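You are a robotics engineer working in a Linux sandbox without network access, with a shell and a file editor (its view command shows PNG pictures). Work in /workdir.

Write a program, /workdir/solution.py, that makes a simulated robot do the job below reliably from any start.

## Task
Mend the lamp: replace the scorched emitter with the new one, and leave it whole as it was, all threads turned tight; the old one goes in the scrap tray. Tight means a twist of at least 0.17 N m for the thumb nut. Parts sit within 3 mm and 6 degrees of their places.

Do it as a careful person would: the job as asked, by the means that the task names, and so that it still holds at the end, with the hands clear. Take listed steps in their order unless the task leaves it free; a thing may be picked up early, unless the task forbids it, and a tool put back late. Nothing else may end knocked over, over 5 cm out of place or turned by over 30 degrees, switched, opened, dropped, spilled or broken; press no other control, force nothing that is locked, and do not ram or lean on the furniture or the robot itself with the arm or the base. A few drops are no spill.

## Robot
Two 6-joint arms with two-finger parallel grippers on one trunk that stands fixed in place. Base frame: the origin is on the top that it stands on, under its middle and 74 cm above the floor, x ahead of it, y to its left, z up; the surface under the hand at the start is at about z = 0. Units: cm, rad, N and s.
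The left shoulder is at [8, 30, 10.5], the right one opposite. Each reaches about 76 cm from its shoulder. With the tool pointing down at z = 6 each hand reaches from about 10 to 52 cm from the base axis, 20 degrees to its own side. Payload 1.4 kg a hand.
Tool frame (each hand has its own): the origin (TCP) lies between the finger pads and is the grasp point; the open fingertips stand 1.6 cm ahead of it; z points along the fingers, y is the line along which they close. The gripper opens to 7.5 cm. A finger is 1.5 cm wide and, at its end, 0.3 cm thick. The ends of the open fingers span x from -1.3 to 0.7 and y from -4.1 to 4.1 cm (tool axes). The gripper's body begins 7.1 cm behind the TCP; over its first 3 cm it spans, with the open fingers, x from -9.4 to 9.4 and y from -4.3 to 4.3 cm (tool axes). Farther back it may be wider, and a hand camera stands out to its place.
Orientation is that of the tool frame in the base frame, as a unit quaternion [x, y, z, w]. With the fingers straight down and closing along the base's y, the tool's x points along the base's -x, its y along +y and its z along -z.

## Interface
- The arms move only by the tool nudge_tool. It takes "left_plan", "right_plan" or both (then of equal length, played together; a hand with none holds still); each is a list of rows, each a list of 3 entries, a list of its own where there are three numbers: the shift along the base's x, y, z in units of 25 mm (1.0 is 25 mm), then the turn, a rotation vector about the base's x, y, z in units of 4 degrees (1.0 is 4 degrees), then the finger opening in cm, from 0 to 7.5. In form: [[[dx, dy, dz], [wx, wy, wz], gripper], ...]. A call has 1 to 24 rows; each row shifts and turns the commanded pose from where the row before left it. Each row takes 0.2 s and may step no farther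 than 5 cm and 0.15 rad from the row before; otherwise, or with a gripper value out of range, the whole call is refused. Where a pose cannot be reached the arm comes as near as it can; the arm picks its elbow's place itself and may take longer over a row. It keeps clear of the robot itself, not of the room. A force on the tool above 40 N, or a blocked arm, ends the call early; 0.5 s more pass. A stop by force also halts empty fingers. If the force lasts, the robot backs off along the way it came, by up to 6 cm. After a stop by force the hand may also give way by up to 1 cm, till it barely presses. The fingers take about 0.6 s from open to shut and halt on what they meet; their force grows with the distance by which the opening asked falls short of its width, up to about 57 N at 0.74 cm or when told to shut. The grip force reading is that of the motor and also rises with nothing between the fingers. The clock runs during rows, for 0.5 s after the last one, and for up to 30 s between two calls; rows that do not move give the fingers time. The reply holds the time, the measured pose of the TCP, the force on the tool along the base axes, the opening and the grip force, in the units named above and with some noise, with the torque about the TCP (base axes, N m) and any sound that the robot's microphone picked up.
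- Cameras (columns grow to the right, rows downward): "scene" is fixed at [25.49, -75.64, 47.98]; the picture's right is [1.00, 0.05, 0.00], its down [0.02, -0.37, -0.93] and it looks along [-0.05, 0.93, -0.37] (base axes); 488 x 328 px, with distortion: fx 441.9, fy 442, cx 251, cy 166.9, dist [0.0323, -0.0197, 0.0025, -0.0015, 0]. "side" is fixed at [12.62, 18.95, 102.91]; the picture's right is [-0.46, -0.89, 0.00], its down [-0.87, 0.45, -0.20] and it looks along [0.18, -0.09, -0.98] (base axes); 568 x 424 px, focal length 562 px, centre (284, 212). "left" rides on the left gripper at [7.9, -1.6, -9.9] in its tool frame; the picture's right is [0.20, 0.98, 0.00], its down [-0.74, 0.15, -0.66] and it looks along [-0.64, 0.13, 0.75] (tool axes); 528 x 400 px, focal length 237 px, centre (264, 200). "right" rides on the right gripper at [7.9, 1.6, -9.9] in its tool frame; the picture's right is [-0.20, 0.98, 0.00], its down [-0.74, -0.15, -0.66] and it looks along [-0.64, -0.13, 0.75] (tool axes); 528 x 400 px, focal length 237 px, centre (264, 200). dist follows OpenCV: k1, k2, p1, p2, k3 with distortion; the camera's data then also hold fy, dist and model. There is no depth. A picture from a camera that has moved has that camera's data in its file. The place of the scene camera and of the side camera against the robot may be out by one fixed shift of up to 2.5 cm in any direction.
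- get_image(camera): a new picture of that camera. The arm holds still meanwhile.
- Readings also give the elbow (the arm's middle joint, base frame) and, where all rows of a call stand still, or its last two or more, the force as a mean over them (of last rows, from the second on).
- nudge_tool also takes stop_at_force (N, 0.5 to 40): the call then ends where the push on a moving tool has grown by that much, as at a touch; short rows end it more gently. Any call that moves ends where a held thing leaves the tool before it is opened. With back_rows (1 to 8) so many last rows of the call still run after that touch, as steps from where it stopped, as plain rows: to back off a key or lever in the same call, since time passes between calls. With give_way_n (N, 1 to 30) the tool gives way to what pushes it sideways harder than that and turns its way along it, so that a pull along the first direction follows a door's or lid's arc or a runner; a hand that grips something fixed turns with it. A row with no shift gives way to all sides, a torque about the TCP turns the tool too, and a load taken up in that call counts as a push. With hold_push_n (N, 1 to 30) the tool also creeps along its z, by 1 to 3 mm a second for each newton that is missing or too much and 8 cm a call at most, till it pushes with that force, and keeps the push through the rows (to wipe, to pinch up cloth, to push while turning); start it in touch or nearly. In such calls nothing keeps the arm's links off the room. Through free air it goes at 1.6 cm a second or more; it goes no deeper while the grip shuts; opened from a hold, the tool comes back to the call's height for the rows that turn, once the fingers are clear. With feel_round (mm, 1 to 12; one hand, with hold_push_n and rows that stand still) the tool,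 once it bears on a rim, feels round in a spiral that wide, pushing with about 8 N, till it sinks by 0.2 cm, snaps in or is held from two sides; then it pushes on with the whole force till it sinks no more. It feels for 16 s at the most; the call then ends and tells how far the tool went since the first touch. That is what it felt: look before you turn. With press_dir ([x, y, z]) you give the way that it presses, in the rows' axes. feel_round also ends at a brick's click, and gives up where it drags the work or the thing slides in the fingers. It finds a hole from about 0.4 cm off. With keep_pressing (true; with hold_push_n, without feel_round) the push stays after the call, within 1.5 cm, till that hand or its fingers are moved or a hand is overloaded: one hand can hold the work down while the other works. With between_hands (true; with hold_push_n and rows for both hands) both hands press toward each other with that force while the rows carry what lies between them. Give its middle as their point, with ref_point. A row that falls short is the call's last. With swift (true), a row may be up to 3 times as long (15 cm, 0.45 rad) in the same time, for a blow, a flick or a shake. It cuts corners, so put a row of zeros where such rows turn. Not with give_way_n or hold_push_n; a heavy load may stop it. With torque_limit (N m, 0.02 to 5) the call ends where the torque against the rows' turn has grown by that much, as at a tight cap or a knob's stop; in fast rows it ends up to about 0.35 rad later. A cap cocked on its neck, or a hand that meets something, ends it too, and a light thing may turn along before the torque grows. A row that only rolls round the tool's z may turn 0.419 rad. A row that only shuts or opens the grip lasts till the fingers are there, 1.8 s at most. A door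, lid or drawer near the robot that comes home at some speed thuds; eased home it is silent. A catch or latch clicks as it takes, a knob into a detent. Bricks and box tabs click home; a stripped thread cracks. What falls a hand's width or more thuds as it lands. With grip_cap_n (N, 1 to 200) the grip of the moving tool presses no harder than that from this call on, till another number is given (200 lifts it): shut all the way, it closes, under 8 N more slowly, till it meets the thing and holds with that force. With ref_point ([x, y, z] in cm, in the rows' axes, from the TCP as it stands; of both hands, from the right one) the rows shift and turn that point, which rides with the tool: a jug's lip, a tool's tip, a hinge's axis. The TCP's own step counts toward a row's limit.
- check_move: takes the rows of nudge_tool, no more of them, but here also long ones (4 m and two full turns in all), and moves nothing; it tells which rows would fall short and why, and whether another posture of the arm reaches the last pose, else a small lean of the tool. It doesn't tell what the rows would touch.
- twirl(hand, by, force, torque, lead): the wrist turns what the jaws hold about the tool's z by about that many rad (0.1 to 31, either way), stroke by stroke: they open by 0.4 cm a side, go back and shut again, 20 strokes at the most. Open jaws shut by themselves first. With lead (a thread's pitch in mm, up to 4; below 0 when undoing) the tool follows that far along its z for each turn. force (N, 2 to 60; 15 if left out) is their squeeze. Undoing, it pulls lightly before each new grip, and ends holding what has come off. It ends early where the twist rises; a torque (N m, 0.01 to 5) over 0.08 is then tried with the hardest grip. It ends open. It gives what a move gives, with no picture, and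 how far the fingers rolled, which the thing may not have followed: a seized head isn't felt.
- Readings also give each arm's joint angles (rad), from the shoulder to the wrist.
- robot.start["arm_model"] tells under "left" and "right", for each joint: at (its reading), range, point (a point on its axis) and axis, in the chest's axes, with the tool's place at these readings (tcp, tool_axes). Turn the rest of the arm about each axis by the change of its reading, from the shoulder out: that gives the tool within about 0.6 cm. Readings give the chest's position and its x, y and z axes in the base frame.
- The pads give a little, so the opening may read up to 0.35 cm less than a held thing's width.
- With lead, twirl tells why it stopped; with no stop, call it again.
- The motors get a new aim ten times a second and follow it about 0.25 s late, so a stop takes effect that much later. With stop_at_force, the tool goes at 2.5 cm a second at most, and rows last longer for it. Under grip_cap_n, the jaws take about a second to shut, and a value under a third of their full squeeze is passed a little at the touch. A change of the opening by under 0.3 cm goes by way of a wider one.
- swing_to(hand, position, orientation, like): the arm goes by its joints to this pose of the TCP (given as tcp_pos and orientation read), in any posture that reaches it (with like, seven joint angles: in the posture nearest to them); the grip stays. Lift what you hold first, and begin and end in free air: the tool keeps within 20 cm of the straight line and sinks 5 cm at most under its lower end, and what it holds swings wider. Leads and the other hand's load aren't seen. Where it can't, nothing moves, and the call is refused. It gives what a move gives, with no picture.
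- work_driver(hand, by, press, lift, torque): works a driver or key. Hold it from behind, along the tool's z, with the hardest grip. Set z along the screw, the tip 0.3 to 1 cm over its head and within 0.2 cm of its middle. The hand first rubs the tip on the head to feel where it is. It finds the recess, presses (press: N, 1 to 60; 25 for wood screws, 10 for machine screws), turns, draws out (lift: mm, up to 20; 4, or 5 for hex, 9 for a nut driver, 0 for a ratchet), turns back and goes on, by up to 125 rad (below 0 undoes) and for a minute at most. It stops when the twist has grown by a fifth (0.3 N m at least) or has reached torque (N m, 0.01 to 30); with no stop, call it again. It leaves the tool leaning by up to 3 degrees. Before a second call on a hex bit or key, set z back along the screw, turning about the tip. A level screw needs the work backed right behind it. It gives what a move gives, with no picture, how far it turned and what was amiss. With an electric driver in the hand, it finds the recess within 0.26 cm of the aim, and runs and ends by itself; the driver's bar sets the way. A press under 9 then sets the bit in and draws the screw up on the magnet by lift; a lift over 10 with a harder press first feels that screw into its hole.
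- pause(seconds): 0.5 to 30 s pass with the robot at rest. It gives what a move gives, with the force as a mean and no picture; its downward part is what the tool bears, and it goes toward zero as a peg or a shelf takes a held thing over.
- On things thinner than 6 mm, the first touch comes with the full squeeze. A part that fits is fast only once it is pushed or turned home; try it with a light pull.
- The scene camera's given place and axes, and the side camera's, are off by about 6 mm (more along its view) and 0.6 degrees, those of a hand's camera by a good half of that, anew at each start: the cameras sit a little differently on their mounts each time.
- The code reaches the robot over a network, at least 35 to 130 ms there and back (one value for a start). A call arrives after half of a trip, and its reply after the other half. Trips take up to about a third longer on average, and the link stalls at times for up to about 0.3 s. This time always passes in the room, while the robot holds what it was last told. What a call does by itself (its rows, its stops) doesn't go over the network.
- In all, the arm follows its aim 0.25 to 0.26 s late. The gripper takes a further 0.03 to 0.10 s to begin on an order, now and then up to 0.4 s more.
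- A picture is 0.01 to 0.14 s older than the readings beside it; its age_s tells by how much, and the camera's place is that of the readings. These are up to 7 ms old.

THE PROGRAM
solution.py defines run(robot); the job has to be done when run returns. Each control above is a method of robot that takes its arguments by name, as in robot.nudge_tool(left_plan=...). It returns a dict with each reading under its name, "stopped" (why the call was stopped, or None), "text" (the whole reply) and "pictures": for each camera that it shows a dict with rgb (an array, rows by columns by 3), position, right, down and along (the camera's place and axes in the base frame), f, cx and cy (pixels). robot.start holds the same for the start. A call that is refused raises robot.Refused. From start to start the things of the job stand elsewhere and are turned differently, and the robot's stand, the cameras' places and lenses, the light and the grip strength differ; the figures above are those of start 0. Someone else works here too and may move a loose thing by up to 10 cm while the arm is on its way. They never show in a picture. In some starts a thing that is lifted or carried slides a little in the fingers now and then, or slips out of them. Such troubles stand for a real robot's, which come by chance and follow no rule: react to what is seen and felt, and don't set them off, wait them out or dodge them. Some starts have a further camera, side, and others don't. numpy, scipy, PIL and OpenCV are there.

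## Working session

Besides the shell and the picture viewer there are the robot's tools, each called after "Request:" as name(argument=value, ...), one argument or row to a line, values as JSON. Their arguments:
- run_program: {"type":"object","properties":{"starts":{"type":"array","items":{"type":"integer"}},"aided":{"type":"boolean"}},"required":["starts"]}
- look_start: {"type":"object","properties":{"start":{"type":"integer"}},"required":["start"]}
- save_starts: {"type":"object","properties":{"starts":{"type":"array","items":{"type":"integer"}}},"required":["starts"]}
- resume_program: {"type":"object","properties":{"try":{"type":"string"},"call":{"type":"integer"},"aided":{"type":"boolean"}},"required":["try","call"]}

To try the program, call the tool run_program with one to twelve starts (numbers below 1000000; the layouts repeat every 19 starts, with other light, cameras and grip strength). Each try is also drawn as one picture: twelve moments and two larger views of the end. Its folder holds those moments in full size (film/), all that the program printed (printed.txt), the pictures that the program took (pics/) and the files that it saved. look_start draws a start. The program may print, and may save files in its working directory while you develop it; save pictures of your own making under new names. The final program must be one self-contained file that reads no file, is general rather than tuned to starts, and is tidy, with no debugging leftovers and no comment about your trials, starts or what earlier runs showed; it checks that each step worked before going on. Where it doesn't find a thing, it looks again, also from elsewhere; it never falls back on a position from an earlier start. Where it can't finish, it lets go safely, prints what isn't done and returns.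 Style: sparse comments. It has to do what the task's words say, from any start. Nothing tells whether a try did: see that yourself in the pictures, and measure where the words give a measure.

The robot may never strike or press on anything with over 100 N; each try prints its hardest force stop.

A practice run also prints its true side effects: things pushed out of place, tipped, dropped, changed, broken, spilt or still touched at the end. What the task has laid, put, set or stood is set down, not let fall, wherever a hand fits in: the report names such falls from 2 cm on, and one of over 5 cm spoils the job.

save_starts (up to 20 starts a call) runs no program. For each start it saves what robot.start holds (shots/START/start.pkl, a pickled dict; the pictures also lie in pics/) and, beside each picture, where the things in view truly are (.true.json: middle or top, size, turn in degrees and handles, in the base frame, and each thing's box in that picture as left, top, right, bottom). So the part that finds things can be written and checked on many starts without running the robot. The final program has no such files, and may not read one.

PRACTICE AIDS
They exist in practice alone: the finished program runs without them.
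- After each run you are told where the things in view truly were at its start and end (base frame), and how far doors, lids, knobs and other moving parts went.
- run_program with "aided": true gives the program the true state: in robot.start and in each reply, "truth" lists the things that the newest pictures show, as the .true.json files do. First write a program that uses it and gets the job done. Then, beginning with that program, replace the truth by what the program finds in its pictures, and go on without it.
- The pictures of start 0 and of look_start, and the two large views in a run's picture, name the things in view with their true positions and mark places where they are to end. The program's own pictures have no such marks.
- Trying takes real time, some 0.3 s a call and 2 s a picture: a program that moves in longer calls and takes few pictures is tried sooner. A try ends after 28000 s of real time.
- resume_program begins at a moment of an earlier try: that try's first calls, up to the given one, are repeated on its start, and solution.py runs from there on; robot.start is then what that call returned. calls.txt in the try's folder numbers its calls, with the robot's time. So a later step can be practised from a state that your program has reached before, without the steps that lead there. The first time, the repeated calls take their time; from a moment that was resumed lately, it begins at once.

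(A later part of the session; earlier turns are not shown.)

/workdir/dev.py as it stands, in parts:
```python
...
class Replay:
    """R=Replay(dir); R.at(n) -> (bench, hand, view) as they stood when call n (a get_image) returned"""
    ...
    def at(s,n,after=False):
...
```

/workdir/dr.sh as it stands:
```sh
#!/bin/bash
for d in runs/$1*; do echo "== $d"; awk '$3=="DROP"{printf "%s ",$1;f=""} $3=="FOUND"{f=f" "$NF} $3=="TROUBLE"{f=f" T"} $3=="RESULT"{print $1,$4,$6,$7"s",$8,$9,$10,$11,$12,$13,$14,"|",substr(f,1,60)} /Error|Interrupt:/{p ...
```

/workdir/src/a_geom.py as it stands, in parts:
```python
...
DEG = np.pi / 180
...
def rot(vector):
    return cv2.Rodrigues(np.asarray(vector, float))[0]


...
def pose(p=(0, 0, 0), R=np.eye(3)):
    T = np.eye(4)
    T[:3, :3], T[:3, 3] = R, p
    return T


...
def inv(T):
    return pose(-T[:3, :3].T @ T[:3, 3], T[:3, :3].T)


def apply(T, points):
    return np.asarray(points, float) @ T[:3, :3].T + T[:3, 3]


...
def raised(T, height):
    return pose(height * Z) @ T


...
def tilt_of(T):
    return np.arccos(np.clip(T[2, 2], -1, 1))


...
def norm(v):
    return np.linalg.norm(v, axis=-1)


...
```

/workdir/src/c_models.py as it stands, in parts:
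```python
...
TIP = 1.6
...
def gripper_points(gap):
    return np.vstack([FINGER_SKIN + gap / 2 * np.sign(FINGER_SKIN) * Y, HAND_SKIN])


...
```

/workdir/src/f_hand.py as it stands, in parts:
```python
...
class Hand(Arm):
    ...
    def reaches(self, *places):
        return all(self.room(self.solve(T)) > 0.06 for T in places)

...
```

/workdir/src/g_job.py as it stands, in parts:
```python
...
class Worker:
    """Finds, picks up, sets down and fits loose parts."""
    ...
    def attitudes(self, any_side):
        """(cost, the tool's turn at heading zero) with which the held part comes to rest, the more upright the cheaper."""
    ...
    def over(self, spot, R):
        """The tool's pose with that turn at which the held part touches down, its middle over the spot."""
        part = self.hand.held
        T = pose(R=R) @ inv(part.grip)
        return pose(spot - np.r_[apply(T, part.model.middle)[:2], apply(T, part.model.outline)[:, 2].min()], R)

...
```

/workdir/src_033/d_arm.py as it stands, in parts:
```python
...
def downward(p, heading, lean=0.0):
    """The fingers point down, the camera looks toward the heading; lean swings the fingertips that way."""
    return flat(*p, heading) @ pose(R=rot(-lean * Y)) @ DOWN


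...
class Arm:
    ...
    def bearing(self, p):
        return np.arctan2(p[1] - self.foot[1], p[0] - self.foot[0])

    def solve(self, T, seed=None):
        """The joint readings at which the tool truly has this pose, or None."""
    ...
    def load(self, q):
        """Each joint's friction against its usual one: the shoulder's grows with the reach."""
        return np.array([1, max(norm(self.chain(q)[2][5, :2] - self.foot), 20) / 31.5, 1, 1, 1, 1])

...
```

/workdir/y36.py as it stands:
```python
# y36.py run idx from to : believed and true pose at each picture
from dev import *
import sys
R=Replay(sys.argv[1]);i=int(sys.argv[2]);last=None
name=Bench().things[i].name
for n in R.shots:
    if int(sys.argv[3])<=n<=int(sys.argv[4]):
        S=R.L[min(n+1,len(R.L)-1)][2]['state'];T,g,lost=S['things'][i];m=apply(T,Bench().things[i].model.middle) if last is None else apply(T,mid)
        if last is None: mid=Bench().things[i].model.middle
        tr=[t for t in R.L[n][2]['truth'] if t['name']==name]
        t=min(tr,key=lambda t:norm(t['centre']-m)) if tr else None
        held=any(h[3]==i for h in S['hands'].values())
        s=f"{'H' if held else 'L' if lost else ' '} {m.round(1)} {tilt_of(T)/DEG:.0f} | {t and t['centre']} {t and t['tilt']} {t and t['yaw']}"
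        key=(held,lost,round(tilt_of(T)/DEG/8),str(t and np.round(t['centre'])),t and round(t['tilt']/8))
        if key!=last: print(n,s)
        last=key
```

Request:
run_program(
  starts=[310,311,312,313,314,315,316,317,318,319],
  aided=true,
)

```text
start 310: the program ran to its end; ended at 1274 s after 663 calls; force stops 0; side effects: none; picture: runs/034_start310/film.png
truly, at the start (base frame, cm): new emitter middle [20.3, 7.8, 0.6], turned 89.0 degrees; window frame middle [33.8, 19.5, 6.7], turned -90.0 degrees; thumb nut middle [33.8, 22.9, 7.9], turned -90.0 degrees; thumb nut middle [33.8, 16.1, 7.9], turned -90.0 degrees; scorched emitter middle [33.8, 19.5, 5.6], turned -90.0 degrees; lamp scrap top [34.8, -9.5, 0.4], turned -90.0 degrees; dosing tip middle [40.8, -35.3, 2.6], turned -90.0 degrees; dosing tip middle [40.8, -39.5, 2.6], turned -90.0 degrees; check valve middle [30.8, -34.5, 1.5], turned -90.0 degrees; tip board middle [40.8, -39.5, 0.9], turned -90.0 degrees; check valve middle [31.4, -39.5, 1.5], turned -90.0 degrees; dosing tip middle [40.8, -43.7, 2.6], turned -90.0 degrees; check valve middle [30.8, -44.5, 1.5], turned -90.0 degrees; scrap tray middle [34.8, -9.5, 1.5], turned -90.0 degrees; leaflet middle [62.1, 6.9, 13.3], turned -74.0 degrees; leaflet middle [62.7, -62.5, 13.3], turned -90.0 degrees
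truly, at the end (base frame, cm):

start 311: the program ran to its end; ended at 1218 s after 616 calls; force stops 0; side effects: none; picture: runs/034_start311/film.png
truly, at the start (base frame, cm): new emitter middle [20.3, -13.7, 0.6], turned 155.0 degrees; window frame middle [28.8, -5.5, 6.7], turned -90.0 degrees; thumb nut middle [28.8, -2.1, 7.9], turned -90.0 degrees; thumb nut middle [28.8, -8.9, 7.9], turned -90.0 degrees; scorched emitter middle [28.8, -5.5, 5.6], turned -90.0 degrees; lamp scrap top [30.9, -28.0, 0.4], turned -153.0 degrees; scrap tray middle [30.9, -28.0, 1.5], turned -153.0 degrees; leaflet middle [59.7, -13.1, 13.3], turned -91.0 degrees; dosing tip middle [35.8, -60.3, 2.6], turned -90.0 degrees; check valve middle [25.8, -59.5, 1.5], turned -90.0 degrees; dosing tip middle [35.8, -64.5, 2.6], turned -90.0 degrees; tip board middle [35.8, -64.5, 0.9], turned -90.0 degrees; check valve middle [26.4, -64.5, 1.5], turned -90.0 degrees; dosing tip middle [35.8, -68.7, 2.6], turned -90.0 degrees
truly, at the end (base frame, cm): new emitter middle [17.9, -14.0, 0.6], turned -178.0 degrees; window frame middle [34.1, -45.5, 0.5], turned 22.0 degrees; thumb nut middle [39.7, -11.6, 0.8], turned 52.0 degrees; thumb nut middle [39.7, -19.5, 0.8], turned -2.0 degrees; scorched emitter middle [30.5, -28.0, 1.0], turned 81.0 degrees; lamp scrap top [30.9, -28.0, 0.4], turned -153.0 degrees; scrap tray middle [30.9, -28.0, 1.5], turned -153.0 degrees; leaflet middle [59.7, -13.1, 13.3], turned -91.0 degrees; dosing tip middle [35.8, -60.3, 2.6], turned -90.0 degrees; check valve middle [25.8, -59.5, 1.5], turned -90.0 degrees

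start 312: the program ran to its end; ended at 1130 s after 596 calls; force stops 0; side effects: none; picture: runs/034_start312/film.png
truly, at the start (base frame, cm): new emitter middle [18.5, 13.6, 0.6], turned 22.0 degrees; window frame middle [33.8, 19.5, 6.7], turned -90.0 degrees; thumb nut middle [33.8, 22.9, 7.9], turned -90.0 degrees; thumb nut middle [33.8, 16.1, 7.9], turned -90.0 degrees; scorched emitter middle [33.8, 19.5, 5.6], turned -90.0 degrees; lamp scrap top [34.8, -9.5, 0.4], turned -90.0 degrees; dosing tip middle [40.8, -35.3, 2.6], turned -90.0 degrees; dosing tip middle [40.8, -39.5, 2.6], turned -90.0 degrees; check valve middle [30.8, -34.5, 1.5], turned -90.0 degrees; tip board middle [40.8, -39.5, 0.9], turned -90.0 degrees; leaflet middle [55.9, 22.2, 13.3], turned -84.0 degrees; check valve middle [31.4, -39.5, 1.5], turned -90.0 degrees; dosing tip middle [40.8, -43.7, 2.6], turned -90.0 degrees; check valve middle [30.8, -44.5, 1.5], turned -90.0 degrees; scrap tray middle [34.8, -9.5, 1.5], turned -90.0 degrees; leaflet middle [62.7, -62.5, 13.3], turned -90.0 degrees
truly, at the end (base frame, cm): new emitter middle [21.4, 16.4, 0.6], turned -14.0 degrees; window frame middle [13.3, 55.3, 0.5], turned 22.0 degrees; thumb nut middle [33.3, 34.1, 0.8], turned 30.0 degrees; thumb nut middle [21.6, 6.2, 0.8], turned 44.0 degrees; scorched emitter middle [34.8, -9.0, 1.0], turned -79.0 degrees; lamp scrap top [34.8, -9.5, 0.4], turned -90.0 degrees; check valve middle [31.4, -39.5, 1.5], turned -90.0 degrees; check valve middle [30.8, -44.5, 1.5], turned -90.0 degrees; check valve middle [30.8, -34.5, 1.5], turned -90.0 degrees; dosing tip middle [40.8, -39.5, 2.6], turned -90.0 degrees; dosing tip middle [40.8, -43.7, 2.6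], turned -90.0 degrees; dosing tip middle [40.8, -35.3, 2.6], turned -90.0 degrees; scrap tray middle [34.8, -9.5, 1.5], turned -90.0 degrees; tip board middle [40.8, -39.5, 0.9], turned -90.0 degrees; leaflet middle [55.9, 22.2, 13.3], turned -84.0 degrees; leaflet middle [62.7, -62.5, 13.3], turned -90.0 degrees

start 313: the program ran to its end; ended at 1130 s after 596 calls; force stops 0; side effects: lamp window is still touched; picture: runs/034_start313/film.png
truly, at the start (base frame, cm): new emitter middle [40.6, -4.9, 0.6], turned -85.0 degrees; window frame middle [28.8, -5.5, 6.7], turned -90.0 degrees; thumb nut middle [28.8, -2.1, 7.9], turned -90.0 degrees; thumb nut middle [28.8, -8.9, 7.9], turned -90.0 degrees; scorched emitter middle [28.8, -5.5, 5.6], turned -90.0 degrees; lamp scrap top [24.3, -24.6, 0.4], turned -6.0 degrees; scrap tray middle [24.3, -24.6, 1.5], turned -6.0 degrees; leaflet middle [58.0, -11.1, 13.3], turned -85.0 degrees; check valve middle [26.4, -64.5, 1.5], turned -90.0 degrees; check valve middle [25.8, -69.5, 1.5], turned -90.0 degrees
truly, at the end (base frame, cm): new emitter middle [40.2, -16.5, 0.6], turned -107.0 degrees; window frame middle [22.7, -5.4, 11.4], turned 1.0 degrees; thumb nut middle [18.3, -10.7, 0.8], turned 48.0 degrees; thumb nut middle [36.1, -24.4, 0.8], turned 20.0 degrees; scorched emitter middle [23.6, -25.2, 1.0], turned -87.0 degrees; lamp scrap top [23.9, -25.1, 0.4], turned -8.0 degrees; scrap tray middle [23.9, -25.1, 1.5], turned -8.0 degrees; leaflet middle [58.0, -11.1, 13.3], turned -85.0 degrees
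FAILED ^^^^^^^^^^^^^^^^^^^^^
  File "solution.py", line 1247, in travel
    raise Trouble('there is no clear way')
<run_path>.Trouble: there is no clear way

start 314: the program ran to its end; ended at 1503 s after 760 calls; force stops 0; side effects: dose valve0 tipped; dose board was pushed out of place; lamp scrap was pushed out of place; dose valve0 was pushed out of place; lamp window is still touched; picture: runs/034_start314/film.png
truly, at the start (base frame, cm): new emitter middle [18.1, -0.6, 0.6], turned 56.0 degrees; window frame middle [28.8, -5.5, 6.7], turned -90.0 degrees; thumb nut middle [28.8, -2.1, 7.9], turned -90.0 degrees; thumb nut middle [28.8, -8.9, 7.9], turned -90.0 degrees; scorched emitter middle [28.8, -5.5, 5.6], turned -90.0 degrees; scrap tray middle [23.1, -20.2, 1.5], turned -175.0 degrees; leaflet middle [58.1, 4.6, 13.3], turned -95.0 degrees; dosing tip middle [35.8, -60.3, 2.6], turned -90.0 degrees; check valve middle [25.8, -59.5, 1.5], turned -90.0 degrees; dosing tip middle [35.8, -64.5, 2.6], turned -90.0 degrees; tip board middle [35.8, -64.5, 0.9], turned -90.0 degrees; check valve middle [26.4, -64.5, 1.5], turned -90.0 degrees; dosing tip middle [35.8, -68.7, 2.6], turned -90.0 degrees; check valve middle [25.8, -69.5, 1.5], turned -90.0 degrees
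truly, at the end (base frame, cm): new emitter middle [36.6, -29.2, 0.6], turned -103.0 degrees; window frame middle [1.3, -55.0, 0.6], turned -22.0 degrees; thumb nut middle [34.4, -21.8, 0.8], turned -29.0 degrees; thumb nut middle [18.5, -9.7, 0.8], turned 69.0 degrees; scorched emitter middle [22.9, -25.5, 1.0], turned 140.0 degrees; check valve middle [23.6, -59.5, 0.7], turned -110.0 degrees; tip board middle [26.4, -55.6, 1.6], turned -84.0 degrees; dosing tip middle [26.6, -51.4, 3.2], turned -93.0 degrees; dosing tip middle [27.2, -55.6, 3.2], turned -95.0 degrees; dosing tip middle [27.7, -59.8, 3.2], turned -75.0 degrees; check valve middle [26.4, -64.5, 1.5], turned -90.0 degrees; check valve middle [25.8, -69.5, 1.5], turned -90.0 degrees; scrap tray middle [23.3, -25.4, 1.5], turned -180.0 degrees
FAILED n f
    if Logged.t>LIMIT: raise KeyboardInterrupt('too long')
                       ^^^^^^^^^^^^^^^^^^^^^^^^^^^^^^^^^^^
KeyboardInterrupt: too long

start 315: the program ran to its end; ended at 1285 s after 681 calls; force stops 0; side effects: none; picture: runs/034_start315/film.png
truly, at the start (base frame, cm): new emitter middle [39.0, 28.8, 0.6], turned 58.0 degrees; window frame middle [33.8, 19.5, 6.7], turned -90.0 degrees; thumb nut middle [33.8, 22.9, 7.9], turned -90.0 degrees; thumb nut middle [33.8, 16.1, 7.9], turned -90.0 degrees; scorched emitter middle [33.8, 19.5, 5.6], turned -90.0 degrees; lamp scrap top [34.8, -9.5, 0.4], turned -90.0 degrees; dosing tip middle [40.8, -35.3, 2.6], turned -90.0 degrees; dosing tip middle [40.8, -39.5, 2.6], turned -90.0 degrees; check valve middle [30.8, -34.5, 1.5], turned -90.0 degrees; tip board middle [40.8, -39.5, 0.9], turned -90.0 degrees; check valve middle [31.4, -39.5, 1.5], turned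 -90.0 degrees; dosing tip middle [40.8, -43.7, 2.6], turned -90.0 degrees; check valve middle [30.8, -44.5, 1.5], turned -90.0 degrees; scrap tray middle [34.8, -9.5, 1.5], turned -90.0 degrees; leaflet middle [64.6, 17.8, 13.3], turned -82.0 degrees; leaflet middle [62.7, -62.5, 13.3], turned -90.0 degrees
truly, at the end (base frame, cm): new emitter middle [22.2, 19.8, 0.6], turned 18.0 degrees; window frame middle [26.6, 45.5, 0.5], turned -168.0 degrees; thumb nut middle [32.5, 33.7, 0.8], turned 66.0 degrees; thumb nut middle [22.4, 7.9, 0.8], turned -141.0 degrees; scorched emitter middle [33.3, -8.7, 1.0], turned -158.0 degrees; lamp scrap top [34.8, -9.5, 0.4], turned -90.0 degrees; check valve middle [31.4, -39.5, 1.5], turned -90.0 degrees; check valve middle [30.8, -44.5, 1.5], turned -90.0 degrees; check valve middle [30.8, -34.5, 1.5], turned -90.0 degrees; dosing tip middle [40.8, -43.7, 2.6], turned -90.0 degrees; dosing tip middle [40.8, -35.3, 2.6], turned -90.0 degrees; tip board middle [40.8, -39.5, 0.9], turned -90.0 degrees; scrap tray middle [34.8, -9.5, 1.5], turned -90.0 degrees; leaflet middle [64.6, 17.8, 13.3], turned -82.0 degrees; leaflet middle [62.7, -62.5, 13.3], turned -90.0 degrees

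start 316: the program ran to its end; ended at 1501 s after 746 calls; force stops 0; side effects: dose valve0 tipped; dose tip1 tipped; dose tip2 tipped; dose board was pushed out of place; dose valve0 was pushed out of place; dose tip1 was pushed out of place; picture: runs/034_start316/film.png
truly, at the start (base frame, cm): new emitter middle [20.5, 9.3, 0.6], turned 152.0 degrees; window frame middle [28.8, -5.5, 6.7], turned -90.0 degrees; thumb nut middle [28.8, -2.1, 7.9], turned -90.0 degrees; thumb nut middle [28.8, -8.9, 7.9], turned -90.0 degrees; scorched emitter middle [28.8, -5.5, 5.6], turned -90.0 degrees; lamp scrap top [29.8, -34.5, 0.4], turned -90.0 degrees; scrap tray middle [29.8, -34.5, 1.5], turned -90.0 degrees; leaflet middle [51.9, -3.0, 13.3], turned -88.0 degrees; dosing tip middle [35.8, -60.3, 2.6], turned -90.0 degrees; check valve middle [25.8, -59.5, 1.5], turned -90.0 degrees; dosing tip middle [35.8, -64.5, 2.6], turned -90.0 degrees; tip board middle [35.8, -64.5, 0.9], turned -90.0 degrees; check valve middle [26.4, -64.5, 1.5], turned -90.0 degrees; check valve middle [25.8, -69.5, 1.5], turned -90.0 degrees
truly, at the end (base frame, cm): new emitter middle [24.4, -19.6, 0.6], turned 107.0 degrees; window frame middle [28.7, -48.2, 1.1], turned -19.0 degrees; thumb nut middle [31.8, -20.3, 0.8], turned -40.0 degrees; thumb nut middle [19.7, -3.9, 0.8], turned 72.0 degrees; scorched emitter middle [29.7, -33.0, 1.0], turned -176.0 degrees; lamp scrap top [29.8, -34.5, 0.4], turned -90.0 degrees; dosing tip middle [29.4, -55.5, 2.6], turned -69.0 degrees; tip board middle [29.4, -55.5, 0.9], turned -62.0 degrees; dosing tip middle [27.6, -59.0, 0.3], turned 21.0 degrees; check valve middle [26.8, -60.0, 1.4], turned -112.0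 degrees; dosing tip middle [27.1, -53.7, 1.3], turned 11.0 degrees; check valve middle [26.4, -64.5, 1.5], turned -90.0 degrees; check valve middle [25.8, -69.5, 1.5], turned -90.0 degrees; scrap tray middle [29.8, -34.5, 1.5], turned -90.0 degrees; leaflet middle [57.7, -87.5, 13.3], turned -90.0 degrees
FAILED n f
    if Logged.t>LIMIT: raise KeyboardInterrupt('too long')
                       ^^^^^^^^^^^^^^^^^^^^^^^^^^^^^^^^^^^
KeyboardInterrupt: too long

start 317: the program ran to its end; ended at 1096 s after 549 calls; force stops 0; side effects: none; picture: runs/034_start317/film.png
truly, at the start (base frame, cm): new emitter middle [39.5, 4.0, 0.6], turned 105.0 degrees; window frame middle [33.8, 19.5, 6.7], turned -90.0 degrees; thumb nut middle [33.8, 22.9, 7.9], turned -90.0 degrees; thumb nut middle [33.8, 16.1, 7.9], turned -90.0 degrees; scorched emitter middle [33.8, 19.5, 5.6], turned -90.0 degrees; lamp scrap top [34.8, -9.5, 0.4], turned -90.0 degrees; dosing tip middle [40.8, -35.3, 2.6], turned -90.0 degrees; dosing tip middle [40.8, -39.5, 2.6], turned -90.0 degrees; check valve middle [30.8, -34.5, 1.5], turned -90.0 degrees; leaflet middle [55.8, 28.7, 13.3], turned -89.0 degrees; tip board middle [40.8, -39.5, 0.9], turned -90.0 degrees; check valve middle [31.4, -39.5, 1.5], turned -90.0 degrees; dosing tip middle [40.8, -43.7, 2.6], turned -90.0 degrees; check valve middle [30.8, -44.5, 1.5], turned -90.0 degrees; scrap tray middle [34.8, -9.5, 1.5], turned -90.0 degrees; leaflet middle [62.7, -62.5, 13.3], turned -90.0 degrees
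truly, at the end (base frame, cm): new emitter middle [38.1, 39.5, 0.6], turned -61.0 degrees; window frame middle [26.5, 45.5, 0.5], turned 10.0 degrees; thumb nut middle [30.4, 35.7, 0.8], turned 32.0 degrees; thumb nut middle [22.3, 10.2, 0.8], turned 22.0 degrees; scorched emitter middle [32.6, -8.5, 1.0], turned -80.0 degrees; check valve middle [31.4, -39.5, 1.5], turned -90.0 degrees; check valve middle [30.8, -34.5, 1.5], turned -90.0 degrees; check valve middle [30.8, -44.5, 1.5], turned -90.0 degrees; dosing tip middle [40.8, -39.5, 2.6], turned -90.0 degrees; dosing tip middle [40.8, -35.3, 2.6], turned -90.0 degrees; dosing tip middle [40.8, -43.7, 2.6], turned -90.0 degrees; tip board middle [40.8, -39.5, 0.9], turned -90.0 degrees; scrap tray middle [34.8, -9.5, 1.5], turned -90.0 degrees; leaflet middle [55.8, 28.7, 13.3], turned -89.0 degrees; leaflet middle [62.7, -62.5, 13.3], turned -90.0 degrees

start 318: the program ran to its end; ended at 1062 s after 551 calls; force stops 0; side effects: none; picture: runs/034_start318/film.png
truly, at the start (base frame, cm): new emitter middle [21.7, 15.6, 0.6], turned -114.0 degrees; window frame middle [33.8, 19.5, 6.7], turned -90.0 degrees; thumb nut middle [33.8, 22.9, 7.9], turned -90.0 degrees; thumb nut middle [33.8, 16.1, 7.9], turned -90.0 degrees; scorched emitter middle [33.8, 19.5, 5.6], turned -90.0 degrees; lamp scrap top [31.7, -7.3, 0.4], turned -170.0 degrees; dosing tip middle [40.8, -35.3, 2.6], turned -90.0 degrees; dosing tip middle [40.8, -39.5, 2.6], turned -90.0 degrees; check valve middle [30.8, -34.5, 1.5], turned -90.0 degrees; tip board middle [40.8, -39.5, 0.9], turned -90.0 degrees; check valve middle [31.4, -39.5, 1.5], turned -90.0 degrees; dosing tip middle [40.8, -43.7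, 2.6], turned -90.0 degrees; leaflet middle [54.5, 18.2, 13.3], turned -93.0 degrees; check valve middle [30.8, -44.5, 1.5], turned -90.0 degrees; scrap tray middle [31.7, -7.3, 1.5], turned -170.0 degrees; leaflet middle [62.7, -62.5, 13.3], turned -90.0 degrees
truly, at the end (base frame, cm): new emitter middle [21.6, 16.5, 0.6], turned -118.0 degrees; window frame middle [34.7, 22.3, 6.9], turned 31.0 degrees; thumb nut middle [33.5, 34.3, 0.8], turned 79.0 degrees; thumb nut middle [21.6, 6.4, 0.8], turned 113.0 degrees; scorched emitter middle [31.2, -7.1, 2.2], turned 22.0 degrees; lamp scrap top [31.7, -7.3, 0.4], turned -170.0 degrees; check valve middle [31.4, -39.5, 1.5], turned -90.0 degrees; check valve middle [30.8, -44.5, 1.5], turned -90.0 degrees; check valve middle [30.8, -34.5, 1.5], turned -90.0 degrees; scrap tray middle [31.7, -7.3, 1.5], turned -170.0 degrees; dosing tip middle [40.8, -39.5, 2.6], turned -90.0 degrees; dosing tip middle [40.8, -43.7, 2.6], turned -90.0 degrees; dosing tip middle [40.8, -35.3, 2.6], turned -90.0 degrees; tip board middle [40.8, -39.5, 0.9], turned -90.0 degrees; leaflet middle [54.5, 18.2, 13.3], turned -93.0 degrees; leaflet middle [62.7, -62.5, 13.3], turned -90.0 degrees

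start 319: the program ran to its end; ended at 1505 s after 756 calls; force stops 0; side effects: none; picture: runs/034_start319/film.png
truly, at the start (base frame, cm): new emitter middle [21.4, -9.8, 0.6], turned -14.0 degrees; window frame middle [33.8, -10.5, 6.7], turned -90.0 degrees; thumb nut middle [33.8, -7.1, 7.9], turned -90.0 degrees; thumb nut middle [33.8, -13.9, 7.9], turned -90.0 degrees; scorched emitter middle [33.8, -10.5, 5.6], turned -90.0 degrees; lamp scrap top [26.6, -25.8, 0.4], turned 173.0 degrees; scrap tray middle [26.6, -25.8, 1.5], turned 173.0 degrees; leaflet middle [53.1, -2.2, 13.3], turned -80.0 degrees
truly, at the end (base frame, cm): new emitter middle [21.8, -11.6, 0.6], turned -3.0 degrees; window frame middle [22.7, -49.0, 0.5], turned -154.0 degrees; thumb nut middle [21.8, -3.2, 0.8], turned 18.0 degrees; thumb nut middle [67.0, -43.6, 1.2], turned 141.0 degrees; scorched emitter middle [25.7, -25.6, 1.0], turned -118.0 degrees; lamp scrap top [26.6, -25.8, 0.4], turned 173.0 degrees; leaflet middle [53.1, -2.2, 13.3], turned -80.0 degrees; scrap tray middle [26.6, -25.8, 1.5], turned 173.0 degrees
FAILED n f
    if Logged.t>LIMIT: raise KeyboardInterrupt('too long')
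                       ^^^^^^^^^^^^^^^^^^^^^^^^^^^^^^^^^^^
KeyboardInterrupt: too long
```

```bash
cd /workdir; ./dr.sh 034; grep -h 'SAYS glass' runs/034*/out.txt | awk '{printf "%.3f ",$5}'
```

```text
== runs/034_start310
148 185 ok frame 70s | 53
189 400 FAIL frame 368s the window frame could not be gripped | 0 0 0 T 0 0 0 T
413 423 FAIL emitter 39s there is no room for the scorched | 90 T T
445 460 ok emitter 32s | 0
464 487 FAIL emitter 44s the arm fell short | 180 T T
552 FAIL frame 124s the arm fell short | 180 T T 0 T T T
564 592 ok nut 48s | 90
609 657 ok nut 79s | 180
== runs/034_start311
227 252 ok frame 52s | 19
256 299 FAIL frame 74s stopped in row 1 (right hand): the | 19 T T
314 335 ok emitter 68s | 28
346 372 ok emitter 48s | 90
376 390 ok emitter 40s | 12
425 452 ok frame 56s | 7
456 481 ok frame 43s | 0
485 514 ok frame 63s | 23
534 583 ok nut 83s | 90
600 610 ok nut 18s | 0
== runs/034_start312
147 173 ok frame 58s | 18
177 201 ok frame 42s | 0
219 240 ok emitter 52s | 10
253 263 ok emitter 19s | 0
267 281 ok emitter 23s | 0
300 327 ok frame 48s | 10
331 535 FAIL frame 366s the window frame could not be gripped | 22 0 0 T 0 0 T
549 561 ok nut 22s | 0
580 590 ok nut 20s | 0
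== runs/034_start313
148 173 ok frame 43s | 0
177 224 ok frame 79s | 54
244 265 ok emitter 52s | 12
277 323 ok emitter 76s | 90
327 337 ok emitter 23s | 0
357 539 ok frame 305s | 0 0 0 0 T 0
543 568 ok frame 45s | 0
572 588 FAIL frame 47s there is no clear way | 37 T T
== runs/034_start314
159 475 FAIL frame 614s the window frame could not be gripped | 22 0 0 0 0 0 0 T 0 0 0 0 T
492 515 ok emitter 53s | 180 0
528 604 ok emitter 151s | 180 T 180
608 620 ok emitter 26s | 0
KeyboardInterrupt: too long
== runs/034_start315
203 237 ok frame 71s | 24
241 266 ok frame 40s | 0
287 316 ok emitter 67s | 0 T
327 342 ok emitter 39s | 51
346 371 ok emitter 45s | 90
392 434 ok frame 72s | 39
438 467 ok frame 54s | 11
471 500 ok frame 56s | 41
519 612 ok nut 170s | 180 0
631 675 ok nut 64s | 90
== runs/034_start316
148 174 ok frame 56s | 15
178 303 FAIL frame 235s the window frame could not be gripped | 11 T 5 0 0 T
317 353 ok emitter 92s | 11 T 28
368 378 ok emitter 24s | 0
382 394 ok emitter 28s | 0
599 622 ok frame 40s | 0
626 KeyboardInterrupt: too long
== runs/034_start317
150 177 ok frame 42s | 0
181 235 ok frame 129s | 54
253 274 ok emitter 52s | 10
287 297 ok emitter 21s | 0
300 320 ok emitter 68s | 13 0
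345 372 ok frame 51s | 8
376 405 ok frame 57s | 12
408 436 ok frame 42s | 0
455 512 ok nut 107s | 180 0
531 543 ok nut 22s | 0
== runs/034_start318
150 177 ok frame 45s | 0
181 227 ok frame 75s | 46
244 263 ok emitter 53s | 90
274 284 ok emitter 22s | 0
288 301 ok emitter 25s | 0
320 350 ok frame 53s | 24
354 487 FAIL frame 270s the window frame could not be gripped | 42 T 43 T
504 516 ok nut 21s | 0
535 545 ok nut 19s | 0
== runs/034_start319
153 198 FAIL frame 77s stopped in row 2 (right hand): the | 25 T T
209 229 ok emitter 37s | 0
242 269 ok emitter 40s | 0
273 288 ok emitter 39s | 13
329 373 ok frame 76s | 9
377 416 ok frame 60s | 0
420 647 FAIL frame 463s the window frame could not be gripped | 39 0 0 T 0 0 0 T
663 674 ok nut 21s | 0
691 KeyboardInterrupt: too long
0.002 -0.073 -0.068 -0.069 -0.074 -0.073 -0.076 -0.094 -0.062 -0.062 0.010 0.006 0.018 0.006 0.001 0.002 -0.004 0.009 -0.003 -0.065 -0.063 -0.068 -0.077 -0.073 0.013 0.005 -0.065 -0.069 -0.057 -0.058 -0.059 0.012 -0.069 -0.062 -0.063 -0.060 -0.033 -0.066 -0.059 -0.057 -0.067 -0.069 0.009 -0.005 0.002 0.003 -0.000 0.009 0.012 -0.066 -0.057 -0.065 -0.064 -0.095 -0.061 -0.054 0.006 0.005 -0.005 -0.010 0.010 0.008 0.017 0.003 0.011 0.004 -0.003 -0.005 0.004 -0.065 -0.063 -0.065 -0.063 -0.059 -0.065 
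```

```bash
cd /workdir && awk '$1>=189 && $1<=300 && $3!="judge" && $3!="taken" && $3!="at"' runs/034_start310/out.txt | cut -c1-130; python y36.py 034_start310 2 189 300
```

```text
189 419 DROP window frame [34.11 23.25 10.25]
192 429 confirm True [25.5  24.13  0.49] 0 2 [(0.76, 137), (0.68, 132)]
192 429 FOUND window frame [25.5  24.13 -0.02] 156 0
192 429 grip window frame 0.03 1.4 [25.54 24.22  1.8 ] 1.15 0.0
199 444 closed 4.33 4.380000000000045
201 446 held [-0.01 -0.03  0.24] 0.1
201 446 aside window frame [28. 44.  0.]
203 450 SAYS glass -0.07285914
204 452 down 0.06 0.5
207 455 grip window frame 2.29 1.4 [27.48 43.14  1.73] 1.01 0.84
216 465 closed 4.29 4.380000000000111
218 467 held [ 0.   -0.32  0.3 ] 132.5
218 467 aside window frame [24. 44.  0.]
221 480 down 0.04 0.5
224 484 grip window frame 1.12 1.4 [24.47 43.17  6.01] 2.02 0.48
228 494 confirm True [25.66 39.98  0.49] 0 2 [(0.79, 111), (0.67, 131)]
228 494 FOUND window frame [25.66 39.98 -0.02] 25 0
228 494 grip window frame 0.04 1.4 [25.62 40.07  1.8 ] 2.01 0.0
235 505 closed 4.33 4.380000000000045
237 507 held [ 0.02 -0.01  0.31] 0.5
237 507 aside window frame [28. 44.  0.]
239 509 SAYS glass -0.06814979
240 512 down -0.0 0.5
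243 515 grip window frame 2.39 1.4 [27.88 43.17  1.77] 1.91 0.78
251 525 closed 4.29 4.380000000000145
253 527 held [0.   0.66 0.4 ] 135.2
253 527 aside window frame [28. 44.  0.]
256 540 down 0.14 0.5
259 543 grip window frame 2.33 1.4 [27.97 43.21  1.73] 1.91 0.84
266 550 closed 4.29 4.380000000000216
268 552 held [-0.1   0.09  0.34] 132.7
268 552 aside window frame [26. 46.  0.]
272 568 down 0.25 0.5
277 582 confirm True [22.49 48.58  0.49] 0 2 [(0.85, 152), (0.66, 128)]
277 582 FOUND window frame [22.49 48.58 -0.02] 51 0
277 582 grip window frame 0.03 1.4 [22.56 48.52  1.8 ] -0.68 0.0
286 598 closed 4.33 4.380000000000038
288 600 held [ 0.01 -0.18  0.25] 0.5
288 600 aside window frame [24. 50.  0.]
290 602 SAYS glass -0.06934787
291 605 down 0.18 0.5
294 608 TROUBLE the window frame could not be gripped squarely
295 610 grip window frame 2.33 1.4 [23.17 50.06  1.73] -0.52 0.84
190   [25.5 24.1  0.5] 0 | [24.5, 24.1, 0.5] 180 -114.0
201 H [25.5 24.3  1.9] 1 | [24.5, 24.1, 1.9] 180 -115.0
203 H [28.1 44.1  3.3] 179 | [27.1, 43.8, 3.3] 179 -122.0
207   [27.9 43.8  0.5] 180 | [26.9, 43.7, 0.5] 180 -122.0
218 H [27.9 43.9  1.8] 179 | [26.7, 43.6, 1.6] 179 -122.0
220 H [23.9 44.2  7.3] 101 | [22.8, 44.2, 7.2] 101 -68.0
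224   [24.3 43.5  4.6] 90 | [24.7, 39.9, 0.5] 180 -65.0
226   [25.8 40.1  0.5] 0 | [24.7, 39.9, 0.5] 180 -65.0
237 H [25.7 40.   2. ] 1 | [24.7, 39.9, 2.0] 180 -65.0
239 H [27.8 44.1  3.3] 179 | [26.8, 43.9, 3.2] 179 -71.0
243   [27.6 43.8  0.5] 180 | None None None
253 H [27.8 44.   2. ] 179 | [26.8, 43.7, 1.8] 180 -70.0
255 H [28.1 43.9  3.1] 180 | [27.2, 43.6, 3.0] 179 -70.0
259   [27.7 43.9  0.5] 180 | None None None
268 H [27.5 44.3  1.9] 178 | [26.8, 43.6, 1.8] 180 -71.0
271 H [26.1 45.6  7.7] 101 | [25.2, 45.5, 7.4] 102 143.0
275   [22.5 48.6  0.5] 0 | [21.6, 48.3, 0.5] 180 141.0
288 H [22.6 48.7  2.1] 1 | [21.7, 48.4, 1.9] 180 141.0
290 H [24.1 49.8  3.4] 179 | [23.2, 49.6, 3.2] 179 150.0
294   [23.8 49.7  0.5] 180 | None None None
```

```bash
cd /workdir && cat > y65.py <<'E'
from dev import *
np.set_printoptions(precision=2,suppress=True,legacy='1.25',linewidth=170)
R=Replay('034_start310');b,h,v=R.at(218,True);w=Worker(h);part=h.held;spot=np.array([24,44,0.])
for cost,Rm in sorted(w.attitudes(False),key=lambda a:a[0])[:18]:
    fingers=gripper_points(h.gap+1.4)
    ok=(apply(w.over(np.zeros(3),Rm),fingers)[:,2]+0.1>np.minimum(0.1*(TIP-fingers[:,2]),0.6)).all()
    if not ok: continue
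    print(round(cost,2),round(180-tilt_of(pose(R=Rm))/DEG),round(tilt_of(pose(R=Rm)@inv(part.grip))/DEG))
    for turn in np.linspace(-1.8,1.8,9):
        T=w.over(spot,rot((h.bearing(spot)+turn)*Z)@Rm);top=(T@inv(part.grip))[:3,2]
        rg=downward(spot+2.4*Z,np.arctan2(-top[1],-top[0]),.78)
        if abs(turn)>.5: print('   ',round(turn,2),h.solve(raised(T,-1)),h.solve(raised(T,5)),h.reaches(raised(T,-1),raised(T,5)),h.solve(rg),h.reaches(rg))
E
python y65.py | head -30;  awk '$1>=380 && $1<=475 && $3!="judge" && $3!="taken" && $3!="at" && $3!="down" && $3!="closed"&& $3!="confirm"' runs/034_start314/out.txt | cut -c1-110;
```

```text
20.74 42 90
    -1.8 [ 0.01  0.22  2.27  1.08  2.22 -0.98] [ 0.01  0.09  2.15  1.33  2.22 -0.98] True [-0.99  0.22  2.12  1.33  0.92 -2.27] False
    -1.35 [-0.13  0.46  1.96  1.33  2.08 -0.66] [-0.13  0.35  1.85  1.55  2.08 -0.66] False [-1.04 -0.01  2.34  1.01  0.8  -1.77] True
    -0.9 [-0.3   0.63  1.7   1.53  1.92 -0.4 ] [-0.3   0.54  1.59  1.73  1.92 -0.4 ] False [-1.03 -0.3   2.59  0.61  0.83 -1.13] True
    0.9 [-1.02  0.63  1.7   1.53  1.21  0.43] [-1.02  0.54  1.59  1.73  1.21  0.43] False [-0.29 -0.29  2.58  0.63  2.3   1.18] True
    1.35 [-1.19  0.46  1.96  1.33  1.05  0.68] [-1.19  0.35  1.85  1.55  1.05  0.68] False [-0.28  0.    2.33  1.03  2.33  1.82] True
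    1.8 [-1.33  0.22  2.27  1.08  0.91  1.01] [-1.33  0.09  2.14  1.33  0.91  1.01] True [-0.34  0.22  2.11  1.34  2.2   2.31] False
21.28 37 95
    -1.8 [-0.02  0.14  2.28  1.06  2.15 -1.06] [-0.02  0.03  2.14  1.31  2.15 -1.06] True [-0.99  0.22  2.12  1.33  0.92 -2.27] False
    -1.35 [-0.15  0.38  1.99  1.28  2.04 -0.72] [-0.15  0.28  1.87  1.51  2.04 -0.72] False [-1.04 -0.01  2.34  1.01  0.8  -1.77] True
    -0.9 [-0.31  0.55  1.75  1.46  1.89 -0.44] [-0.31  0.47  1.62  1.67  1.89 -0.44] False [-1.03 -0.3   2.59  0.61  0.83 -1.13] True
    0.9 [-1.01  0.55  1.75  1.47  1.24  0.47] [-1.01  0.47  1.62  1.68  1.24  0.47] False [-0.29 -0.29  2.58  0.63  2.3   1.18] True
    1.35 [-1.17  0.38  1.99  1.29  1.1   0.74] [-1.17  0.29  1.86  1.51  1.1   0.74] False [-0.28  0.    2.33  1.03  2.33  1.82] True
    1.8 [-1.3   0.15  2.28  1.06  0.98  1.08] [-1.3   0.03  2.14  1.32  0.98  1.08] True [-0.34  0.22  2.11  1.34  2.2   2.31] False
21.82 32 100
    -1.8 [-0.06  0.08  2.29  1.04  2.08 -1.13] [-0.06 -0.02  2.13  1.3   2.08 -1.13] True [-0.99  0.22  2.12  1.33  0.92 -2.27] False
    -1.35 [-0.18  0.31  2.03  1.24  1.98 -0.78] [-0.18  0.22  1.88  1.47  1.98 -0.78] True [-1.04 -0.01  2.34  1.01  0.8  -1.77] True
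    -0.9 [-0.33  0.48  1.8   1.4   1.86 -0.48] [-0.33  0.4   1.66  1.62  1.86 -0.48] False [-1.03 -0.3   2.59  0.61  0.83 -1.13] True
    0.9 [-0.99  0.48  1.8   1.4   1.27  0.51] [-0.99  0.4   1.66  1.62  1.27  0.51] False [-0.29 -0.29  2.58  0.63  2.3   1.18] True
    1.35 [-1.14  0.31  2.02  1.24  1.15  0.8 ] [-1.14  0.22  1.88  1.48  1.15  0.8 ] True [-0.28  0.    2.33  1.03  2.33  1.82] True
    1.8 [-1.26  0.08  2.29  1.05  1.05  1.16] [-1.26 -0.02  2.13  1.3   1.05  1.16] True [-0.34  0.22  2.11  1.34  2.2   2.31] False
387 819 held [-0.06 -0.1   0.14] 5.1
387 819 aside window frame [ 26. -54.   0.]
389 823 SAYS glass -0.03279447
393 829 grip window frame -0.01 1.4 [ 26.05 -54.16   2.9 ] -1.35 0.02
399 835 grip window frame 0.39 1.4 [ 25.91 -54.2    2.86] -1.35 0.03
405 840 grip window frame 0.68 1.4 [ 25.8  -53.45   2.85] -1.35 0.72
409 849 FOUND window frame [ 20.03 -52.02  -0.02] -60 0
409 849 grip window frame 0.04 1.4 [ 19.94 -52.07   1.8 ] -2.62 0.0
409 849 shove window frame [ 20.03 -52.02   0.49] [ 20.02 -57.73   1.95] -0.0 0.0 [0.  3.9 0. ]
415 865 FOUND window frame [ 20.03 -51.47  -0.02] -67 0
415 865 grip window frame 0.05 1.4 [ 19.94 -51.51   1.8 ] -2.74 0.0
423 881 held [-0.   -0.11  0.2 ] 0.6
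423 881 aside window frame [ 20. -52.   0.]
425 884 SAYS glass -0.066490375
429 889 grip window frame 2.33 1.4 [ 20.26 -51.29   1.73] -2.35 0.84
439 900 grip window frame 2.63 1.4 [ 19.37 -52.07   1.8 ] -2.37 0.54
448 910 held [0.01 0.16 0.48] 148.7
448 910 aside window frame [ 20. -52.   0.]
454 926 grip window frame 2.33 1.4 [ 20.56 -51.6    1.73] -2.36 0.84
460 934 grip window frame 2.63 1.4 [ 19.46 -52.56   1.8 ] -2.37 0.54
469 945 held [-0.01  0.13  0.49] 148.1
469 945 aside window frame [ 20. -52.   0.]
475 962 TROUBLE the window frame could not be gripped squarely
475 962 RESULT FAIL window frame 614 the window frame could not be gripped squarely
```

```bash
cd /workdir && cat moved.py; python moved.py 034 2>&1 | cut -c1-200 | head -50
```

```text
# moved.py run : when did things that were not held move (aided runs)
from dev import *
import sys
for d in sorted(glob.glob('runs/'+sys.argv[1]+'*')):
    L=load(d,pics=False);last={}
    for i,(n,k,o) in enumerate(L):
        for t in o.get('truth',[]) if n in('get_image','start') else []:
            if t['name'] in('leaflet','scrap tray') and t['centre'][1]>-55:
                c=np.array(t['centre']);p=last.get(t['name'])
                if p and norm(c-p[1])>0.25: print(d[-3:],t['name'],p[0],p[1],'->',i,c)
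                last[t['name']]=(i,c)
313 scrap tray 353 [ 24.3 -24.6   1.5] -> 358 [ 23.9 -25.1   1.5]
314 scrap tray 198 [ 23.1 -20.2   1.5] -> 200 [ 23.2 -21.6   1.5]
314 scrap tray 204 [ 23.2 -21.6   1.5] -> 210 [ 23.1 -23.7   1.5]
314 scrap tray 210 [ 23.1 -23.7   1.5] -> 212 [ 23.2 -23.5   2.2]
314 scrap tray 212 [ 23.2 -23.5   2.2] -> 214 [ 23.2 -23.1   3.2]
314 scrap tray 214 [ 23.2 -23.1   3.2] -> 216 [ 23.2 -22.9   3.5]
314 scrap tray 216 [ 23.2 -22.9   3.5] -> 235 [ 23.3 -25.4   1.5]
```

```bash
cd /workdir && awk '$1>=159 && $1<=385 && $3!="judge" && $3!="at" && $3!="closed"&& $3!="confirm"' runs/034_start314/out.txt | cut -c1-110 | sed 's/window frame//' ; cat > y66.py <<'E'
from dev import *
for r in ('314','316'):
    L=load(glob.glob('runs/034_start'+r)[0],pics=False);last=None
    for i,(n,k,o) in enumerate(L):
        if n!='get_image': continue
        s=[(t['name'],t['centre']) for t in o['truth'] if t['name'] in('tip board','check valve') and min(norm(np.array(t['centre'][:2])-c) for c in ((25.8,-59.5),(35.8,-64.5),(26.4,-64.5),(25.8,-69.5)))>.2]
        if s and s!=last: print(r,i,s);last=s
E
python y66.py | head -20
```

```text
159 348 DROP  [29.03 -6.05 10.66]
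164 368 FOUND  [22.28 -7.08  0.88] 4 22
164 368 grip  1.18 0.7 [22.46 -7.    2.67] 1.65 0.02
174 390 grip  1.58 0.7 [22.74 -6.93  2.65] 1.65 0.12
182 400 grip  2.08 0.7 [22.96 -7.15  3.12] 1.68 0.05
190 412 shove  [23.09 -7.09  0.49] [23.1  -0.85  1.95] 1.6 0.0 [-0.  -3.9  0. ]
196 432 FOUND  [23.4  -9.31 -0.02] 2 0
196 432 shove  [23.4  -9.31  0.49] [23.41 -3.15  1.95] 1.54 0.0 [-0.  -3.9  0. ]
202 459 FOUND  [ 23.57 -11.19  -0.02] 2 0
202 459 shove  [ 23.57 -11.19   0.49] [23.58 -5.01  1.95] 1.49 0.0 [-0.  -3.9  0. ]
208 488 FOUND  [ 23.75 -13.37  -0.02] 1 0
208 488 grip  0.92 0.7 [ 23.78 -16.23   2.44] -1.56 0.24
221 511 shove  [ 23.73 -12.97   0.49] [23.74 -6.85  1.95] 1.43 0.0 [-0.  -3.9  0. ]
228 539 FOUND  [ 23.77 -14.92   0.38] 1 0
228 539 grip  0.47 1.4 [ 23.79 -17.45   2.49] 1.58 0.12
235 554 held [-0.01 -2.55  0.59] 7.4
235 554 aside  [ 32. -38.   0.]
237 559 taken 0 121
237 559 SAYS glass -0.06916595
238 562 down 0.0 0.5
241 565 grip  2.33 1.4 [ 31.29 -38.67   1.73] 1.04 0.84
249 574 held [0.01 0.64 0.33] 131.8
249 574 aside  [ 30. -38.   0.]
251 580 taken 0 121
252 582 down 0.14 0.5
255 586 grip  0.93 1.4 [ 29.67 -39.03   5.95] 1.01 0.66
261 600 FOUND  [ 27.51 -41.73  -0.02] 149 0
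261 600 grip  0.03 1.4 [ 27.56 -41.64   1.8 ] 1.02 0.0
271 614 held [ 0.01 -0.08  0.24] 0.1
271 614 aside  [ 28. -42.   0.]
273 617 taken 0 121
273 617 SAYS glass -0.0623436
274 619 down 0.06 0.5
277 622 grip  2.33 1.4 [ 27.08 -42.57   1.73] 0.84 0.84
289 636 held [-0.01 -0.63  0.31] 131.6
289 636 aside  [ 28. -42.   0.]
291 642 taken 0 121
292 644 down 0.17 0.5
297 657 FOUND  [ 24.97 -45.3   -0.02] -41 0
297 657 grip  0.03 1.4 [ 25.03 -45.22   1.8 ] 0.85 0.0
306 673 held [-0.02  0.21  0.26] 0.4
306 673 aside  [ 26. -46.   0.]
308 676 taken 0 121
308 676 SAYS glass -0.06340473
309 678 down 0.15 0.5
312 681 grip  2.33 1.4 [ 25.07 -46.32   1.73] 0.68 0.84
321 691 held [-0.    0.41  0.41] 131.9
321 691 aside  [ 26. -46.   0.]
323 696 taken 0 121
324 699 down 0.22 0.5
327 703 TROUBLE the  could not be gripped squarely
328 704 grip  1.0 1.4 [ 25.41 -46.76   5.98] 0.68 0.6
334 726 FOUND  [ 22.5  -48.74  -0.02] 130 0
334 726 grip  0.04 1.4 [ 22.58 -48.68   1.8 ] 0.69 0.0
345 742 held [ 0.01 -0.06  0.35] 0.1
345 742 aside  [ 24. -50.   0.]
347 745 taken 0 121
347 745 SAYS glass -0.05995709
348 747 down 0.16 0.5
351 750 grip  2.33 1.4 [ 23.1  -50.23   1.73] 0.51 0.84
360 760 held [ 0.01 -0.6   0.3 ] 131.8
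360 760 aside  [ 24. -50.   0.]
362 766 taken 0 121
363 768 down 0.19 0.5
366 772 grip  0.94 1.4 [ 23.17 -50.57   5.95] 0.52 0.66
375 799 FOUND  [ 37.5  -63.82  -0.02] 1 0
375 799 grip  0.22 1.4 [ 37.5  -63.79   1.86] -1.55 0.12
314 387 [('tip board', [35.7, -64.3, 1.7])]
314 389 [('tip board', [25.5, -54.9, 3.4]), ('check valve', [23.8, -58.8, 0.7])]
314 393 [('tip board', [25.6, -54.9, 1.7]), ('check valve', [23.8, -58.9, 0.7])]
314 411 [('check valve', [23.8, -58.9, 0.7]), ('tip board', [25.6, -54.9, 1.7])]
314 413 [('tip board', [25.7, -54.9, 1.7]), ('check valve', [23.8, -58.9, 0.7])]
314 423 [('tip board', [25.7, -55.0, 2.3]), ('check valve', [23.8, -59.0, 0.7])]
314 425 [('tip board', [26.0, -55.1, 2.8]), ('check valve', [23.8, -58.9, 0.7])]
314 429 [('tip board', [26.0, -54.6, 1.7]), ('check valve', [23.8, -58.9, 0.7])]
314 437 [('tip board', [26.0, -54.6, 1.6]), ('check valve', [23.8, -58.9, 0.7])]
314 448 [('tip board', [26.0, -54.8, 2.0]), ('check valve', [23.8, -58.9, 0.7])]
314 450 [('tip board', [26.2, -54.9, 2.7]), ('check valve', [23.8, -58.9, 0.7])]
314 454 [('tip board', [26.3, -54.6, 1.6]), ('check valve', [23.8, -58.9, 0.7])]
314 469 [('tip board', [26.5, -54.6, 1.9]), ('check valve', [23.8, -58.9, 0.7])]
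314 471 [('tip board', [26.7, -54.5, 2.1]), ('check valve', [23.8, -58.9, 0.7])]
314 475 [('tip board', [26.8, -54.4, 1.6]), ('check valve', [23.8, -58.9, 0.7])]
314 629 [('tip board', [26.4, -55.6, 1.6]), ('check valve', [23.6, -59.5, 0.7])]
314 633 [('check valve', [23.6, -59.5, 0.7]), ('tip board', [26.4, -55.6, 1.6])]
314 666 [('tip board', [26.4, -55.6, 1.6]), ('check valve', [23.6, -59.5, 0.7])]
314 668 [('check valve', [23.6, -59.5, 0.7]), ('tip board', [26.4, -55.6, 1.6])]
316 468 [('tip board', [35.9, -64.7, 2.5])]
```

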